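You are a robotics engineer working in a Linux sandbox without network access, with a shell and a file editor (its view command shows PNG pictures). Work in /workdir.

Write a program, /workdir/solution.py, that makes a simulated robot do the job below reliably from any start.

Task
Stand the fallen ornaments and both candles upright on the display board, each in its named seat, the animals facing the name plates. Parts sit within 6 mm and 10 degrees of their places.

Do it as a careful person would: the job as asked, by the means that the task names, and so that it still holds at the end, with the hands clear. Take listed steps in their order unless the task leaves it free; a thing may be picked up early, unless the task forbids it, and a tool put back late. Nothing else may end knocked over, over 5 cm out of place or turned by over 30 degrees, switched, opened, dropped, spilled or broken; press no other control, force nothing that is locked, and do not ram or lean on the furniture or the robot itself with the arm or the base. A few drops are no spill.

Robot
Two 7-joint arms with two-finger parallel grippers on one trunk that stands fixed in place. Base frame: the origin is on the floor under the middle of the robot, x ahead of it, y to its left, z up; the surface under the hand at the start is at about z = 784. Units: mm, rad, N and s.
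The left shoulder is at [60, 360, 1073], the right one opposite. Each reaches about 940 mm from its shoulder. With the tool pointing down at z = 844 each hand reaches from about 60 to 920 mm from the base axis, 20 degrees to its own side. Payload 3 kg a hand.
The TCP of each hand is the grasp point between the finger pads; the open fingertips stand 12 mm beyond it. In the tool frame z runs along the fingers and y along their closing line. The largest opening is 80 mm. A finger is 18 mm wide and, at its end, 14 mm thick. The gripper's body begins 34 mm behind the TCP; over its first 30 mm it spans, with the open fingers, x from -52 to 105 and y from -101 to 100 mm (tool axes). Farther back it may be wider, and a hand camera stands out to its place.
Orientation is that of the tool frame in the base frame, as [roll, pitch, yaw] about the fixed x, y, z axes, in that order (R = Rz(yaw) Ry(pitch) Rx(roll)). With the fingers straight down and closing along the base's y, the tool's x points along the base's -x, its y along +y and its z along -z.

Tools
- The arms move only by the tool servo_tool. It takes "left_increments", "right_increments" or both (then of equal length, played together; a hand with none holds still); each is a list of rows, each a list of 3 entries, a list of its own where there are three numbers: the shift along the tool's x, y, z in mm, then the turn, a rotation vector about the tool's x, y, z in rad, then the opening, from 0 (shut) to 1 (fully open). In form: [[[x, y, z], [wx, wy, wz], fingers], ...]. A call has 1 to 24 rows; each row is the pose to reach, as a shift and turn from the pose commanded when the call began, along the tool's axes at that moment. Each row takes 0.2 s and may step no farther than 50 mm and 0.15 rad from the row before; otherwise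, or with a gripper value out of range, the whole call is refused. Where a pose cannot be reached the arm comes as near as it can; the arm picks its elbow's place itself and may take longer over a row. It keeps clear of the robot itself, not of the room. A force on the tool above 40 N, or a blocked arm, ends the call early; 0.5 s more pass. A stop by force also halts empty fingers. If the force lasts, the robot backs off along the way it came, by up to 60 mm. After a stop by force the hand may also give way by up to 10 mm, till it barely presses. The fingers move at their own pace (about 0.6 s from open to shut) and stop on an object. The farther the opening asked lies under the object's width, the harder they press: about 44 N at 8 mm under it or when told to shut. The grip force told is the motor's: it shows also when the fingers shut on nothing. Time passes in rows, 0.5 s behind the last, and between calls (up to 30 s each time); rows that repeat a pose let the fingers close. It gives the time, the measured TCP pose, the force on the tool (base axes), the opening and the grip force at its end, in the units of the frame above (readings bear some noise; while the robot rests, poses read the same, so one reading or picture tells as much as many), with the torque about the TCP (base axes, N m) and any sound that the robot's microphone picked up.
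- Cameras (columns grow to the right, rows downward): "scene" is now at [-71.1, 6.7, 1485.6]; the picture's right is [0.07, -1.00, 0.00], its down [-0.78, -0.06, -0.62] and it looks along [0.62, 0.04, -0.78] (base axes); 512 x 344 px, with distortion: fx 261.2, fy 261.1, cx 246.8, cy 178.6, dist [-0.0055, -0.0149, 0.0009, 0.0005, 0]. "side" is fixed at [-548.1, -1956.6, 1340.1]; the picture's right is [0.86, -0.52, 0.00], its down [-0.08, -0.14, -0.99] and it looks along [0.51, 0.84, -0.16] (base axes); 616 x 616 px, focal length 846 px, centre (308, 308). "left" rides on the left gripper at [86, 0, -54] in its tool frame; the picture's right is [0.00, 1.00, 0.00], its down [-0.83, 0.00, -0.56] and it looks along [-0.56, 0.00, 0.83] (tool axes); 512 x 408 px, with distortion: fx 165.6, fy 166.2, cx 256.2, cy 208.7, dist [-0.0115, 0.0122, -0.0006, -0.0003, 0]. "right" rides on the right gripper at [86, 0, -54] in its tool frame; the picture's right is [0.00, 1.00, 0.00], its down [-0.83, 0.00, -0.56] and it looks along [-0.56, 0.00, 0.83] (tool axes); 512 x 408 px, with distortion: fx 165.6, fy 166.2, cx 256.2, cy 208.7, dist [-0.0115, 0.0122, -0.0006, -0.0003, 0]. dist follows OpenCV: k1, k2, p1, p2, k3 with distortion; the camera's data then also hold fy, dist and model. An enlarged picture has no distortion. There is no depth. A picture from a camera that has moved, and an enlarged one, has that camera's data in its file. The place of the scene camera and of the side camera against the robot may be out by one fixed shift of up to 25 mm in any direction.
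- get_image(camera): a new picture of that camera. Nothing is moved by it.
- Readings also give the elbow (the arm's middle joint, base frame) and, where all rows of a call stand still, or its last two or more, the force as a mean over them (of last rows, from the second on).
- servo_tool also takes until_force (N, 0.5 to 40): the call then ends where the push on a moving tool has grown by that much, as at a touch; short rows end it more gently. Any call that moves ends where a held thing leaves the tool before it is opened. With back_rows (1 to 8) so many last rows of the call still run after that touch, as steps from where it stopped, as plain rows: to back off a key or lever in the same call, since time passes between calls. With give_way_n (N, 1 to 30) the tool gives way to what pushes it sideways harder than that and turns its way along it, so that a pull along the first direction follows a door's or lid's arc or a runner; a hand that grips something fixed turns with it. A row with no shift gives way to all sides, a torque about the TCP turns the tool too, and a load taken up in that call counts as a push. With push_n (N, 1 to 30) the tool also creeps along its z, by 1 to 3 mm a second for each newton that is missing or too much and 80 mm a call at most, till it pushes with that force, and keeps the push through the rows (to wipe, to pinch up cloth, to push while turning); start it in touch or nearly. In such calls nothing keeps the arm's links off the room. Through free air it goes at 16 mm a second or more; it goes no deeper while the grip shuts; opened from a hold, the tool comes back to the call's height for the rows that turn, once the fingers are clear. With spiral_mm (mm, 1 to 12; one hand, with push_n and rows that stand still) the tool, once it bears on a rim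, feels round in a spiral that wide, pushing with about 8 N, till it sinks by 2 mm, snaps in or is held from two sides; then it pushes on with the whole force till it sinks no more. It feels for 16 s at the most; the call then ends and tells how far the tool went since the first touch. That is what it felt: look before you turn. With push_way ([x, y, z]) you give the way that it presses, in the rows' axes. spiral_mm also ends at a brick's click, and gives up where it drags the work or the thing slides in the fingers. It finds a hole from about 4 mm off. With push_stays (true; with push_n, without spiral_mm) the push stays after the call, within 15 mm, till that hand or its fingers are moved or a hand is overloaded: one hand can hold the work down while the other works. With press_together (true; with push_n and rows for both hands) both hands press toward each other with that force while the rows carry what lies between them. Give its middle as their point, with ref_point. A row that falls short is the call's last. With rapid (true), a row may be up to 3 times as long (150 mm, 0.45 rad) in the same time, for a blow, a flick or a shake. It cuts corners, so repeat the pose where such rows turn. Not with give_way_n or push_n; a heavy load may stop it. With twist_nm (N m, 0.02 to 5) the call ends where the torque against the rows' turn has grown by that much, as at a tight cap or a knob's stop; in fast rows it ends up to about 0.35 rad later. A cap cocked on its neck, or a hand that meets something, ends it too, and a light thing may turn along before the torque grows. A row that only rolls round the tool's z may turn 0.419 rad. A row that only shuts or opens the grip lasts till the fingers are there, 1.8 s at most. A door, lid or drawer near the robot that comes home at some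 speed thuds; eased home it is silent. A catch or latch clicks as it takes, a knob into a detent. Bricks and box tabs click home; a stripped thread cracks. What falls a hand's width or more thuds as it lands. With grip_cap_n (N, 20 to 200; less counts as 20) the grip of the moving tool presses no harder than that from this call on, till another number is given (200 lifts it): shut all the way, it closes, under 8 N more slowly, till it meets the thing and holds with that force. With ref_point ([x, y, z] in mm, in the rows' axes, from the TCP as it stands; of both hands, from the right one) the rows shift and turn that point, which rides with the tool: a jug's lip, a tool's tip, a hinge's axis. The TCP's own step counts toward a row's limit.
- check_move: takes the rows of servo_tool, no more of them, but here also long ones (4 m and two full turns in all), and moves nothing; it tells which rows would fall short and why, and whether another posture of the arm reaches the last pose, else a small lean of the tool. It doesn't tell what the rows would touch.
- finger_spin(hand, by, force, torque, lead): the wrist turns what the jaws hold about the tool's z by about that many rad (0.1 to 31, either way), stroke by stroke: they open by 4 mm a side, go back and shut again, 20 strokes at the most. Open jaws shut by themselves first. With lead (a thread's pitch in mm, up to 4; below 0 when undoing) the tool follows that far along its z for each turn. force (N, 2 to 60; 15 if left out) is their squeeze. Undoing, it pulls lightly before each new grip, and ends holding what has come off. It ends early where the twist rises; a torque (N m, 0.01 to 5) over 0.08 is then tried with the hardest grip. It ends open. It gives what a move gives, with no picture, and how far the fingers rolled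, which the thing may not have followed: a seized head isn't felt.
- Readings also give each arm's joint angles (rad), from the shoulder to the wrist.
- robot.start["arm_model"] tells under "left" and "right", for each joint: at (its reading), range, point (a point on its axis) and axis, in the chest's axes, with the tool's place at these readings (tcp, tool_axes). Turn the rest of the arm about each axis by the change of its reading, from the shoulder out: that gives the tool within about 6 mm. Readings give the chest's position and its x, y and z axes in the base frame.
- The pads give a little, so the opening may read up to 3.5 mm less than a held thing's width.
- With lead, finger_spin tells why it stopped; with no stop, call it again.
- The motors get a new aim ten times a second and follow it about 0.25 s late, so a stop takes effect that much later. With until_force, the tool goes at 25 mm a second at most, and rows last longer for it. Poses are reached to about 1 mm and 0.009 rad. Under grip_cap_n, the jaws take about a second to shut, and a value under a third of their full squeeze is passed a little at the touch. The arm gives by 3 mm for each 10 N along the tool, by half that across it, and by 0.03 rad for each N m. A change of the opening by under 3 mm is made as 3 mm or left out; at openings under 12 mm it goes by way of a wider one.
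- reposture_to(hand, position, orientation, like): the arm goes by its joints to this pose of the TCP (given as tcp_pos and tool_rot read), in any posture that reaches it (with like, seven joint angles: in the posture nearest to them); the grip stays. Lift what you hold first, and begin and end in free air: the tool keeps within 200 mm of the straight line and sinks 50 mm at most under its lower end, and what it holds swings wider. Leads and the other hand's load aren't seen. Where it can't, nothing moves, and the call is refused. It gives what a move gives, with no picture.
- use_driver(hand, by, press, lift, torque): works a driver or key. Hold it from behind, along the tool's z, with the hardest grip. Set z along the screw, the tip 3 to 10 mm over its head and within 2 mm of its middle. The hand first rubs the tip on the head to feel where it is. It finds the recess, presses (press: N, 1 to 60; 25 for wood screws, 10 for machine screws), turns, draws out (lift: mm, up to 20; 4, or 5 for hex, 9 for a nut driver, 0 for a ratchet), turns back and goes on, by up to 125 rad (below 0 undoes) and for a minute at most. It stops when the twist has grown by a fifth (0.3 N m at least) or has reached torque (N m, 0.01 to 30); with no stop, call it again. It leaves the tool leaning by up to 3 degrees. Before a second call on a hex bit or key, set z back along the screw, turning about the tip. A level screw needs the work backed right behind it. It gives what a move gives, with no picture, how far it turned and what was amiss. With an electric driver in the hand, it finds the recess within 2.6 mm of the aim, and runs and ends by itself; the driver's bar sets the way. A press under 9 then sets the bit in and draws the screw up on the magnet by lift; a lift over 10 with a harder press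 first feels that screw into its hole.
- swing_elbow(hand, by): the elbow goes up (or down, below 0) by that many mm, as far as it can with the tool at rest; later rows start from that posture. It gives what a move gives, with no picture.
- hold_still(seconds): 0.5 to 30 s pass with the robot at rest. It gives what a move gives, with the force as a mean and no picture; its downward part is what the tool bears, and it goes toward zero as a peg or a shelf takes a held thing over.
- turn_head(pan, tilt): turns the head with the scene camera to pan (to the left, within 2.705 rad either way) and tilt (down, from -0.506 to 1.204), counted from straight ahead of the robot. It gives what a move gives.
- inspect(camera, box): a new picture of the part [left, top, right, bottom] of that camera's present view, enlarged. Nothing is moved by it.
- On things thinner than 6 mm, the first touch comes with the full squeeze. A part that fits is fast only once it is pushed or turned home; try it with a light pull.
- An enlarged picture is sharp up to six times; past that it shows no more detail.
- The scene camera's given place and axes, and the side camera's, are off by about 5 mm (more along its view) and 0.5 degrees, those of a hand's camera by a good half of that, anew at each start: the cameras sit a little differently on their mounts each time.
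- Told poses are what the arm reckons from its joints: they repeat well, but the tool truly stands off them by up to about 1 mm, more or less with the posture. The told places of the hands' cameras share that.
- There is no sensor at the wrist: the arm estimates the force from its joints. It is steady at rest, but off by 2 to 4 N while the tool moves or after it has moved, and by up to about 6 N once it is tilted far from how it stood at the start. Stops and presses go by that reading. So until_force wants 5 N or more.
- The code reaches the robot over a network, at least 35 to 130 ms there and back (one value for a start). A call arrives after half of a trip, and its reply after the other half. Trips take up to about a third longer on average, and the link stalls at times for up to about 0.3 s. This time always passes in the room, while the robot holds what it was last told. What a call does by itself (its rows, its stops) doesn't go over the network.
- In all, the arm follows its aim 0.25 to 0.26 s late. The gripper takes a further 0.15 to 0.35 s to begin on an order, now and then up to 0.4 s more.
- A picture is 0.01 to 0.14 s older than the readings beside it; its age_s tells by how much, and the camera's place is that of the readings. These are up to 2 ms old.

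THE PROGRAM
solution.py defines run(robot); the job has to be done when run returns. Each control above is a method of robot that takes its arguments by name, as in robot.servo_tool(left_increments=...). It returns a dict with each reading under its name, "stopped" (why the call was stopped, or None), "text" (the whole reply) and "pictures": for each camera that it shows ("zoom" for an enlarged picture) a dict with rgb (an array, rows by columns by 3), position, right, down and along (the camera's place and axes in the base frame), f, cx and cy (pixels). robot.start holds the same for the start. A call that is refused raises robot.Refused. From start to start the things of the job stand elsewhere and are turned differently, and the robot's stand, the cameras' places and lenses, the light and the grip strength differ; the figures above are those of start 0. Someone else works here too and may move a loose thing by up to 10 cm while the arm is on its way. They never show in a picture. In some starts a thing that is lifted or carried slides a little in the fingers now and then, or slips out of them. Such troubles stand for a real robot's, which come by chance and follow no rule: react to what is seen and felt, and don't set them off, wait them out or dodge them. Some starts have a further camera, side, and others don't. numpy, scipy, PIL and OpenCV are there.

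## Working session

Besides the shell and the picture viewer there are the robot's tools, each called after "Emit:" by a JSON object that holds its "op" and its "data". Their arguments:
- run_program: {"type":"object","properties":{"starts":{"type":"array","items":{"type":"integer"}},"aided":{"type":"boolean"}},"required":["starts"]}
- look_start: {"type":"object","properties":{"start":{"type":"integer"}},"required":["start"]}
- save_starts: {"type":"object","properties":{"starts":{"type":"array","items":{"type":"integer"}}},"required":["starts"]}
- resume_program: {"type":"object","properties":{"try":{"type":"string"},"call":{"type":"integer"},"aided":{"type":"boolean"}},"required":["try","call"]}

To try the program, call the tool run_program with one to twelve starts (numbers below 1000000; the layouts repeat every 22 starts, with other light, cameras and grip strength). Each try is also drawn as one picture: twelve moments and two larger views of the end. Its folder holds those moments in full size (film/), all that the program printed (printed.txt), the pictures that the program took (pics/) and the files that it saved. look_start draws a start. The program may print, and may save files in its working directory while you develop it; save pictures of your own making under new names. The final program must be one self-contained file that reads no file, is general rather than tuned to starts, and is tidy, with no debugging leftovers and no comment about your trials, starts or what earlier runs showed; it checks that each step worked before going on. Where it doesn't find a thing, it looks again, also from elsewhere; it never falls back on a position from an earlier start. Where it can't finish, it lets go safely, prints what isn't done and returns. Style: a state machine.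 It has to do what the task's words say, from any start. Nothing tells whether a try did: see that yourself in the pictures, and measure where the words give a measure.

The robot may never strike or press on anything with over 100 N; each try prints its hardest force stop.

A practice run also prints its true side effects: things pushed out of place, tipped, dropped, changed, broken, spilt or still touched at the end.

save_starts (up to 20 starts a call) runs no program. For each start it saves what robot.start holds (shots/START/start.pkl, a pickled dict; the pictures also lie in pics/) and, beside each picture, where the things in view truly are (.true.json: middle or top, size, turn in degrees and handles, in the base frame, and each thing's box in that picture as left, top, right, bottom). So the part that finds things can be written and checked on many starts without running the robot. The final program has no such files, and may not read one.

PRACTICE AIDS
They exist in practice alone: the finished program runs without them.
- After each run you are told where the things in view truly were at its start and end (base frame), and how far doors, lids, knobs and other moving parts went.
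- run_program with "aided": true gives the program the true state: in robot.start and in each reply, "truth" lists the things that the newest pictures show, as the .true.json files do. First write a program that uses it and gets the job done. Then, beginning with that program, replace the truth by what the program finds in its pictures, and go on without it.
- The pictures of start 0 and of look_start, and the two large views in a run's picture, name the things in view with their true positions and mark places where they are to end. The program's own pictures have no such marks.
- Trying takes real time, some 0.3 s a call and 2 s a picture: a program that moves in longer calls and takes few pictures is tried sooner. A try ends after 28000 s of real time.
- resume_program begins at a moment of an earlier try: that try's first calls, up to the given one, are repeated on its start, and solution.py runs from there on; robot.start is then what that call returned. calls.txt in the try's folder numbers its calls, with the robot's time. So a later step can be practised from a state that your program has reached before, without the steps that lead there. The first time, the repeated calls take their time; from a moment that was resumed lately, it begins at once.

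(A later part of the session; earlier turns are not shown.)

```bash
cd /workdir && sed -n 150,182p runs/048_start322/log.txt | tr -s ' ' | cut -c1-230; sed -n 366,377p runs/048_start322/calls.txt | tr '\n' ';'; echo; grep -n "passed its limit" runs/0[34]*/log.txt | cut -c1-220
```

```text
 load spray [100, 101] [0.76 0.7 ] moved [ 0.2 0.2 -0.1 -0. -0.1 -0.2] err[-0.6 0.1 -1.6] tilt 0/0 yaw -0/-1.0 w 35.0 0.6s
verify spray call 333 view 104 t 566 real 1020
 locate spray [102, 103] [0.88 0.45] moved [3.03 0.55] err[ 1.2 -0.7 0.7] tilt 0/0 yaw 0/0.0
survey spray call 333 view 104 t 566 real 1022
 panda SEAT; rhino SEAT; lion SEAT; spray [370. 144. 839.]; candle [818. 109. 817.]; candle [814. 262. 811.]; tiger [866. -31. 803.]; pot [ 647. -208. 816.]
choose call 339 view 105 t 578 real 1037
 locate spray [106, 105] [0.71 0.73] moved [2.37 1.29] err[-0.7 -0.9 -0.6] tilt 0/0 yaw 1/0.0
 plan spray left seat cost 3.4 [368. 144. 856. 180. -40. 91.] at [ 0. 0. 73.] lean 40 w 36
pick spray call 342 view 107 t 584 real 1051
 locate spray [107, 106, 105] [0.91 0.65 0.75] moved [0.64 1.45] err[-0.5 -1.1 -0.1] tilt 0/0 yaw -0/0.0
 grip off [-0.6 1.2 0.3 -0.3 0.1 -0.1] force [1.1, 2.1, -2.9]
 grip 35.0 36.1 21.3 [1.7, 3.3, -2.7]
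lift spray call 347 view 108 t 597 real 1067
route spray call 348 view 108 t 599 real 1071
 plan spray left place cost 1.0 [529. 354. 868. 180. -40. 90.] None
place spray call 348 view 108 t 599 real 1071
 watch (np.float64(11.2), array([ 162., -276., 105.])) 0.3s
 load spray [109, 110] [0.8 0.76] moved [ 0.9 -0.3 -0.5 -0. 0. -0.1] err[-0.2 -0.2 0.8] tilt 0/0 yaw -0/0.0 w 35.0 0.7s
 load spray [111, 112] [0.84 0.86] moved [-0.4 -0.1 0.3 0.1 1.2 0. ] err[0.1 0.4 0.1] tilt 1/0 yaw 0/0.0 w 35.0 0.7s
 load spray [113, 114] [0.85 0.84] moved [0.1 0.2 0.5 0.1 0. 0.1] err[-0.1 -0.4 0.7] tilt 0/1 yaw -0/0.0 w 35.0 0.5s
 stop 369 servo_tool left stopped in row 8 (left hand): the force on the tool changed by as much [529.3 353.7 867.6] [ 1.6 1.7 -2.6]
 stop 370 servo_tool left stopped in row 3 (left hand): the force on the tool changed by as much [529.3 353.9 867.5] [ 2.1 1.2 -2.4]
 lower 0.1 [ 0.2 0. 0. 0.1 -0.2 -0.2] [2.1, 1.2, -2.4]
 load spray [115, 116] [0.57 0.88] moved [-0.7 0. 0.3 0.1 0.3 -0. ] err[ 0.1 0.3 -0.4] tilt 0/1 yaw 0/0.0 w 35.0 0.6s
 sits True [ 0.1 0. -0.6 0.2 -0. 0.2] err[ 0.1 0.3 -0.4] tilt 0/1 yaw 0/0.0
 stop 373 servo_tool left stopped in row 1 (left hand): the force on the tool passed its limit a [529.3 353.7 867.6] [ 1.9 2.6 -2.6]
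verify spray call 377 view 119 t 631 real 1134
 locate spray [117, 118] [0.84 0.94] moved [1.9 0.18] err[ 0.3 -0.9 1. ] tilt 0/0 yaw 0/0.0
 sits True [ 0.2 -1.4 0.3 -0. -0. 0.3] err[ 0.2 -0.9 0.5] tilt 0/0 yaw 0/0.0
survey spray call 377 view 119 t 631 real 1138
 panda SEAT; rhino SEAT; lion SEAT; spray SEAT; candle [818. 109. 817.]; candle [814. 262. 811.]; tiger [866. -31. 803.]; pot [ 647. -208. 816.]
choose call 384 view 120 t 644 real 1152
 locate candle [121, 120] [0.59 0.45] moved [4.75 0.85] err[-1.5 -1.3 -1. ] tilt 1/0 yaw 10/-73.0
366 619.4 s servo_tool;367 620.2 s servo_tool;368 621.0 s servo_tool;369 623.3 s servo_tool;370 624.5 s servo_tool;371 624.6 s inspect;372 624.8 s inspect;373 626.3 s servo_tool;374 627.7 s servo_tool;375 631.1 s servo_tool;376 631.3 s inspect;377 631.4 s inspect;
runs/030_start11/log.txt:151:      stop 321 servo_tool left stopped in row 1 (left hand): the force on the tool passed its limit a [529.6 355.  868. ] [ 3.1 -2.   1.4]
runs/031_start21/log.txt:176:      stop 380 servo_tool left stopped in row 1 (left hand): the force on the tool passed its limit a [530.  355.4 868. ] [-0.4 -1.3  2.7]
runs/032_start23/log.txt:327:      stop 682 reposture_to right stopped (left hand): the force on the tool passed its limit at 50 N (t [ 334.3 -177.  1006.2] [-0.3 -4.6  2.3]
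runs/032_start23/log.txt:329:   TROUBLE stopped (left hand): the force on the tool passed its limit at 50 N (the readings are from after the stop); the commanded pose is now the measured one
runs/032_start23/log.txt:335:      stop 687 reposture_to right stopped (left hand): the force on the tool passed its limit at 48 N (t [ 340.6 -157.1 1003.4] [1.2 0.2 1.4]
runs/032_start23/log.txt:337:   TROUBLE stopped (left hand): the force on the tool passed its limit at 48 N (the readings are from after the stop); the commanded pose is now the measured one
runs/032_start23/log.txt:343:      stop 693 reposture_to right stopped (left hand): the force on the tool passed its limit at 44 N (t [ 342.9 -148.1 1001. ] [-1.9 -5.1  3.6]
runs/032_start23/log.txt:345:   TROUBLE stopped (left hand): the force on the tool passed its limit at 44 N (the readings are from after the stop); the commanded pose is now the measured one
runs/032_start23/log.txt:351:      stop 698 reposture_to right stopped (left hand): the force on the tool passed its limit at 52 N (t [ 222.7 -430.8 1055.8] [-3.1  2.4  2.5]
runs/032_start23/log.txt:353:   TROUBLE stopped (left hand): the force on the tool passed its limit at 52 N (the readings are from after the stop); the commanded pose is now the measured one
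runs/032_start23/log.txt:421:      stop 784 reposture_to right stopped (left hand): the force on the tool passed its limit at 55 N (t [ 328.8 -209.3 1016.4] [-0.8 -4.   2.8]
runs/032_start23/log.txt:423:   TROUBLE stopped (left hand): the force on the tool passed its limit at 55 N (the readings are from after the stop); the commanded pose is now the measured one
runs/032_start23/log.txt:429:      stop 789 reposture_to right stopped (left hand): the force on the tool passed its limit at 44 N (t [ 333.2 -194.6 1012.9] [0.7 0.7 1.6]
runs/032_start23/log.txt:431:   TROUBLE stopped (left hand): the force on the tool passed its limit at 44 N (the readings are from after the stop); the commanded pose is now the measured one
runs/032_start23/log.txt:444:      stop 797 reposture_to right stopped (left hand): the force on the tool passed its limit at 48 N (t [ 330.9 -198.3 1017.1] [-2.4 -1.2  1.7]
runs/032_start23/log.txt:446:   TROUBLE stopped (left hand): the force on the tool passed its limit at 48 N (the readings are from after the stop); the commanded pose is now the measured one
runs/032_start23/log.txt:448:      stop 798 reposture_to right stopped (left hand): the force on the tool passed its limit at 47 N (t [ 322.5 -238.  1027.1] [-2.6 -8.9  4.8]
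runs/032_start23/log.txt:450:   TROUBLE stopped (left hand): the force on the tool passed its limit at 47 N (the readings are from after the stop); the commanded pose is now the measured one
runs/032_start27/log.txt:346:      stop 731 reposture_to right stopped (right hand): the force on the tool passed its limit at 40 N ( [ 486.6  -13.4 1006. ] [0.2 0.5 5.3]
runs/032_start27/log.txt:348:   TROUBLE stopped (right hand): the force on the tool passed its limit at 40 N (the readings are from after the stop); the commanded pose is now the measured one
runs/032_start27/log.txt:396:      stop 860 reposture_to left stopped (left hand): the force on the tool passed its limit at 40 N (t [497.6  67.8 953.6] [ 0.6  1.4 -0.8]
runs/032_start27/log.txt:398:   TROUBLE stopped (left hand): the force on the tool passed its limit at 40 N (the readings are from after the stop); the commanded pose is now the measured one
runs/032_start27/log.txt:408:      stop 875 reposture_to left stopped (left hand): the force on the tool passed its limit at 40 N (t [484.5  44.7 964.6] [0.1 4.5 5.4]
runs/032_start27/log.txt:410:   TROUBLE stopped (left hand): the force on the tool passed its limit at 40 N (the readings are from after the stop); the commanded pose is now the measured one
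runs/032_start31/log.txt:168:      stop 341 servo_tool left stopped in row 1 (left hand): the force on the tool passed its limit a [529.6 352.8 867.1] [ 0.  -0.1  0.9]
runs/033_start120/log.txt:114:      stop 272 servo_tool left stopped in row 1 (left hand): the force on the tool passed its limit a [529.5 352.6 867.4] [ 2.4 -0.1  0.4]
runs/034_start40/log.txt:275:      stop 563 reposture_to right stopped (right hand): the force on the tool passed its limit at 40 N ( [ 313.1 -266.3 1020.3] [-0.4 -0.8  0.1]
runs/034_start40/log.txt:277:   TROUBLE stopped (right hand): the force on the tool passed its limit at 40 N (the readings are from after the stop); the commanded pose is now the measured one
runs/034_start40/log.txt:290:      stop 570 reposture_to right stopped (right hand): the force on the tool passed its limit at 40 N ( [ 313.5 -266.5 1021.1] [-0.4 -0.1  1.2]
runs/034_start40/log.txt:292:   TROUBLE stopped (right hand): the force on the tool passed its limit at 40 N (the readings are from after the stop); the commanded pose is now the measured one
runs/036_start18/log.txt:62:      stop 141 reposture_to right stopped (right hand): the force on the tool passed its limit at 43 N ( [317.6 -60.1 928.3] [-0.5  1.1 -1.3]
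runs/036_start18/log.txt:64:   TROUBLE stopped (right hand): the force on the tool passed its limit at 43 N (the readings are from after the stop); the commanded pose is now the measured one
runs/037_start48/log.txt:111:      stop 271 servo_tool left stopped in row 1 (left hand): the force on the tool passed its limit a [529.6 354.6 867.9] [ 1.1  0.3 -0.1]
runs/048_start322/log.txt:175:      stop 373 servo_tool left stopped in row 1 (left hand): the force on the tool passed its limit a [529.3 353.7 867.6] [ 1.9  2.6 -2.6]
```

```bash
cd /workdir && cat > dev/e10.py <<'EOF'
d=load_rec('048_start322')
for i in (108,110,112,114,116,118):
    c=cell_at(d,i,0); r=d['views'][i]; L=c.hands['left']; R=c.hands['right']
    tool,w,q,_,_=r['hands']['left']; c.robot.set('right',r['hands']['right'][0],r['hands']['right'][2]); c.readings.update(c.robot.r)
    tools,links=L.arm.outline(q[None]); o=c.obstacles(L,without=c.things[3])
    print(i,r['cam'],six(tool).round(1),w,q,'hand',o.hand_gap(tools,46).round(),[round(float(o.ball_gap(links[:,k:k+1])[0])) for k in range(links.shape[1])])
ims=[cv2.resize(d['view'](i).rgb[:,:,::-1],(512,408)) for i in (113,115,116,117,118)]
ims=[cv2.convertScaleAbs(im,alpha=110/max(im.mean(),50)) for im in ims]+[ims[0]*0]
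cv2.imwrite('/workdir/viz/m.png',np.vstack([np.hstack(ims[:3]),np.hstack(ims[3:])]))
EOF
tools/run.sh dev/e10.py; for r in 030_start11:151 031_start21:176 032_start31:168 033_start120:114 037_start48:111; do f=runs/${r%:*}/log.txt; n=${r#*:}; sed -n "$((n-14)),$((n+3))p" $f | grep "plan\|lower\|sits\|stop\|grip " | tr -s ' ' | cut -c1-170; echo; done; grep -h "plan spray left place" runs/04[08]*/log.txt | awk '{$6="";print}' | cut -c1-90 | sort | uniq -c | sort -rn | head -20
```

```text
108 scene [ 528.9  354.6  912.8 -179.9  -40.    90.2] 35.0 [ 0.23  0.14 -0.02  2.37 -0.84  1.   -0.75] hand [46.] [343, 334, 293, 239, 186, 164, 158, 192, 204, 197, 141, 136, 119]
110 left [ 529.1  354.3  912.2 -179.9  -40.    89.6] 35.0 [ 0.23  0.14 -0.02  2.37 -0.84  1.   -0.75] hand [46.] [343, 334, 293, 239, 186, 164, 158, 193, 204, 197, 143, 136, 119]
112 left [ 529.5  353.7  882.9 -179.9  -40.    90.2] 35.0 [ 0.23  0.21 -0.02  2.36 -0.87  0.96 -0.7 ] hand [33.] [336, 322, 276, 221, 171, 152, 149, 185, 198, 192, 138, 133, 117]
114 left [529.1 353.9 880.8 179.8 -38.7  89.8] 35.0 [ 0.22  0.21 -0.02  2.38 -0.87  0.93 -0.71] hand [32.] [336, 323, 276, 223, 170, 151, 147, 183, 196, 189, 142, 129, 112]
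116 left [529.3 353.9 867.5 179.8 -38.6  90.3] 35.0 [ 0.22  0.24 -0.03  2.37 -0.88  0.91 -0.68] hand [20.] [333, 318, 269, 214, 163, 145, 143, 179, 193, 186, 142, 127, 110]
118 left [529.3 310.4 922.3 179.8 -38.7  90.3] 45.8 [ 0.27  0.14  0.04  2.33 -0.76  1.05 -0.74] hand [44.] [344, 335, 302, 240, 199, 180, 178, 216, 232, 190, 123, 118, 123]
 grip 34.8 36.1 40.1 [1.5, -1.9, 2.4]
 plan spray left place cost 1.0 [ 529. 357. 866. -180. -40. 90.] None
 stop 317 servo_tool left stopped in row 7 (left hand): the force on the tool changed by as much [530. 355.2 867.8] [ 3.9 -0.4 2.9]
 stop 318 servo_tool left stopped in row 3 (left hand): the force on the tool changed by as much [530.1 354.8 867.7] [ 2.6 -0.8 2.6]
 lower 0.7 [ 0.5 0.4 -0.6 -0.1 0.1 0.2] [2.6, -0.8, 2.6]
 sits True [ 0.7 0.4 0.2 0.2 0.1 -0.3] err[ 0.3 1.9 -0.7] tilt 0/1 yaw -0/0.0
 stop 321 servo_tool left stopped in row 1 (left hand): the force on the tool passed its limit a [529.6 355. 868. ] [ 3.1 -2. 1.4]
 sits True [ 1. -1.5 0.5 -0. -0. -0.2] err[ 0.5 1.2 -0.5] tilt 0/0 yaw -0/0.0

 grip 34.8 36.1 40.8 [0.1, -0.9, 2.4]
 plan spray left place cost 1.0 [529. 355. 867. 180. -40. 90.] None
 stop 376 servo_tool left stopped in row 8 (left hand): the force on the tool changed by as much [530. 355.1 867.4] [-1.1 -0.8 1. ]
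 stop 377 servo_tool left stopped in row 3 (left hand): the force on the tool changed by as much [529.9 354.9 867.4] [ 0.4 -0.4 1.2]
 lower 0.6 [ 0.1 -0. -0.6 0. 0.1 0.3] [0.4, -0.4, 1.2]
 sits True [ 0.1 0.1 -0.6 0.4 0.2 -0.2] err[-0.3 -0.3 -1.2] tilt 0/1 yaw -0/0.0
 stop 380 servo_tool left stopped in row 1 (left hand): the force on the tool passed its limit a [530. 355.4 868. ] [-0.4 -1.3 2.7]
 sits True [ 0.3 -0.7 0.3 -0. -0. -0.7] err[ 0.7 0.3 -0.3] tilt 0/0 yaw -1/0.0

 grip off [-0.8 -0.4 -0.1 -0.1 -0. -0.2] force [2.1, 0.1, 2.0]
 grip 34.6 36.1 24.9 [1.7, 0.0, 1.6]
 plan spray left place cost 1.0 [ 530. 355. 867. -180. -40. 90.] None
 stop 337 servo_tool left stopped in row 8 (left hand): the force on the tool changed by as much [529.7 352.9 866.9] [0.1 0.3 0.9]
 stop 338 servo_tool left stopped in row 3 (left hand): the force on the tool changed by as much [529.6 352.6 866.9] [-0.1 0.4 0.7]
 lower 0.4 [-0.5 0.4 -0.9 -0.1 -0.1 0.1] [-0.1, 0.4, 0.7]
 sits True [ 0.1 -1. -0.2 0.5 0.1 -0.2] err[ 0.7 -1.1 -0.9] tilt 0/1 yaw -0/0.0
 stop 341 servo_tool left stopped in row 1 (left hand): the force on the tool passed its limit a [529.6 352.8 867.1] [ 0. -0.1 0.9]
 sits True [ 0.3 -2.5 0.3 -0. 0.1 -0.4] err[ 0.9 -1.1 -0.4] tilt 0/0 yaw -0/0.0

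 grip off [ 0.5 -0.1 0.1 0.3 0.1 -0.1] force [2.1, -0.6, 0.4]
 grip 35.0 36.1 25.1 [0.9, -0.6, 4.1]
 plan spray left place cost 1.0 [ 530. 355. 868. -180. -40. 90.] None
 stop 268 servo_tool left stopped in row 7 (left hand): the force on the tool changed by as much [529.8 352.8 867. ] [ 0.6 -0.2 1.1]
 stop 269 servo_tool left stopped in row 3 (left hand): the force on the tool changed by as much [529.4 352.7 867. ] [ 2.2 -1.7 1.3]
 lower 0.6 [-0.3 -0.1 -1. -0.1 -0.1 -0. ] [2.2, -1.7, 1.3]
 sits True [ 0.2 -0.8 -0.5 0.3 0. -0. ] err[ 1.2 -1. -1.1] tilt 0/1 yaw -0/0.0
 stop 272 servo_tool left stopped in row 1 (left hand): the force on the tool passed its limit a [529.5 352.6 867.4] [ 2.4 -0.1 0.4]
 sits True [ 0.4 -2.1 0.2 -0. 0. -0.7] err[ 1.4 -1. -0.5] tilt 0/0 yaw -1/0.0

 grip 34.8 36.1 39.0 [-1.0, 0.1, 0.7]
 plan spray left place cost 1.0 [529. 354. 868. 180. -40. 90.] None
 stop 267 servo_tool left stopped in row 8 (left hand): the force on the tool changed by as much [529.7 354.1 867.3] [-0.9 -1.5 1.4]
 stop 268 servo_tool left stopped in row 3 (left hand): the force on the tool changed by as much [530. 353.6 867.2] [-0.6 -0.6 -0.8]
 lower -0.1 [-0.5 0.7 -0.3 -0.1 0.2 -0.1] [-0.6, -0.6, -0.8]
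 sits True [ 1. -0.7 -0.5 0.3 -0. 0. ] err[ 0.2 -0.6 -0.4] tilt 0/1 yaw -0/0.0
 stop 271 servo_tool left stopped in row 1 (left hand): the force on the tool passed its limit a [529.6 354.6 867.9] [ 1.1 0.3 -0.1]
 sits True [ 0.8 -1.3 0.3 -0. -0. -0.3] err[-0. -0.9 0.5] tilt 0/0 yaw -0/0.0

      3 plan spray left place cost  [530. 355. 867. 180. -40. 90.] None
      2 plan spray left place cost  [529. 355. 868. 180. -40. 90.] None
      2 plan spray left place cost  [529. 354. 868. 180. -40. 90.] None
      2 plan spray left place cost  [529. 354. 867. 180. -40. 90.] None
      2 plan spray left place cost  [368. 226. 857. 172. -90. 98.] None
      1 plan spray left place cost  [530. 355. 868. 180. -40. 90.] None
      1 plan spray left place cost  [530. 354. 867. 180. -40. 90.] None
      1 plan spray left place cost  [530. 255. 871. 180. -0. -90.] None
      1 plan spray left place cost  [529. 405. 868. 180. -40. 90.] None
      1 plan spray left place cost  [529. 356. 868. 180. -40. 90.] None
      1 plan spray left place cost  [529. 356. 867. 180. -40. 90.] None
      1 plan spray left place cost  [528. 355. 869. 180. -40. 90.] None
      1 plan spray left place cost  [528. 355. 868. 180. -40. 90.] None
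      1 plan spray left place cost  [528. 305. 868. 180. -40. 90.] None
      1 plan spray left place cost  [372. 310. 801. 180. 30. 60.] None
      1 plan spray left place cost  [369. 145. 856. 169. -90. 101.] None
      1 plan spray left place cost  [368. 76. 857. 145. -90. 125.] None
      1 plan spray left place cost  [368. 76. 856. 8. -90. -98.] None
      1 plan spray left place cost  [368. 227. 856. 107. -90. 163.] None
      1 plan spray left place cost  [368. 226. 857. 127. -90. 143.] None
```

```bash
cd /workdir && tools/build.sh && awk 'length>135' solution.py | wc -l && cp solution.py /tmp/solution_049.py && diff /tmp/solution_041.py solution.py
```

```text
2698 /workdir/solution.py
0
29a30,33
> class Blocked(Trouble):
>     """No way was found that is clear of everything."""
> 
> 
777c781
<             raise Trouble(f"the {self.name} hand's goal is not clear")
---
>             raise Blocked(f"the {self.name} hand's goal is not clear")
804c808
<         raise Trouble(f"no clear way for the {self.name} hand")
---
>         raise Blocked(f"no clear way for the {self.name} hand")
853c857,876
<             self.travel(self.home)
---
>             try:
>                 self.travel(self.home)
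>             except Blocked:
>                 self.other.step_aside()
>                 self.travel(self.home)
> 
>     def step_aside(self):
>         """Makes room for the other hand by a straight move away from it. A load stays over the table."""
>         obstacles, load, tool = self.cell.obstacles(self), self.load_balls(), self.tool
>         least = min(FREE_GAP, self.gap(self.joints[None], obstacles, self.width, load)[0]) - 1
>         apart = (tool - self.other.tool)[:3, 3]
>         ways = unit([way for way in itertools.product((-1, 0, 1), (-1, 0, 1), (0, 0.5)) if any(way)])
>         gains = ways @ unit(apart) - 0.5 * ways[:, 2]
>         for way in ways[np.argsort(-gains)[:(gains > 0).sum()]] if np.linalg.norm(apart) < 450 else ():
>             tools = np.array([shifted(tool, way * distance) for distance in range(10, 91, 10)])
>             path = self.arm.follow(self.joints, tools)
>             over_table = load is None or self.cell.on_table(tools[-1, :3, 3] + 100 * way)
>             if over_table and path is not None and self.gap(path, obstacles, self.width, load).min() > least:
>                 self.line(tools[-1], 10, PULL_N)
>                 return
2044a2068
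> TUMBLING_ROOM = 330.0                 # from the table's open end, in case a thing slips out of the hand
2117a2142,2143
>     else:
>         costs += np.maximum(0, TUMBLING_ROOM + FURNITURE[0][0][1] - np.array(sites)[:, 1]) / 100
2521,2522c2547
<                 self.load_troubles += 1
<                 if self.thing:
---
>                 if self.thing and state != self.recover:
2523a2549
>                     self.load_troubles += 1
```

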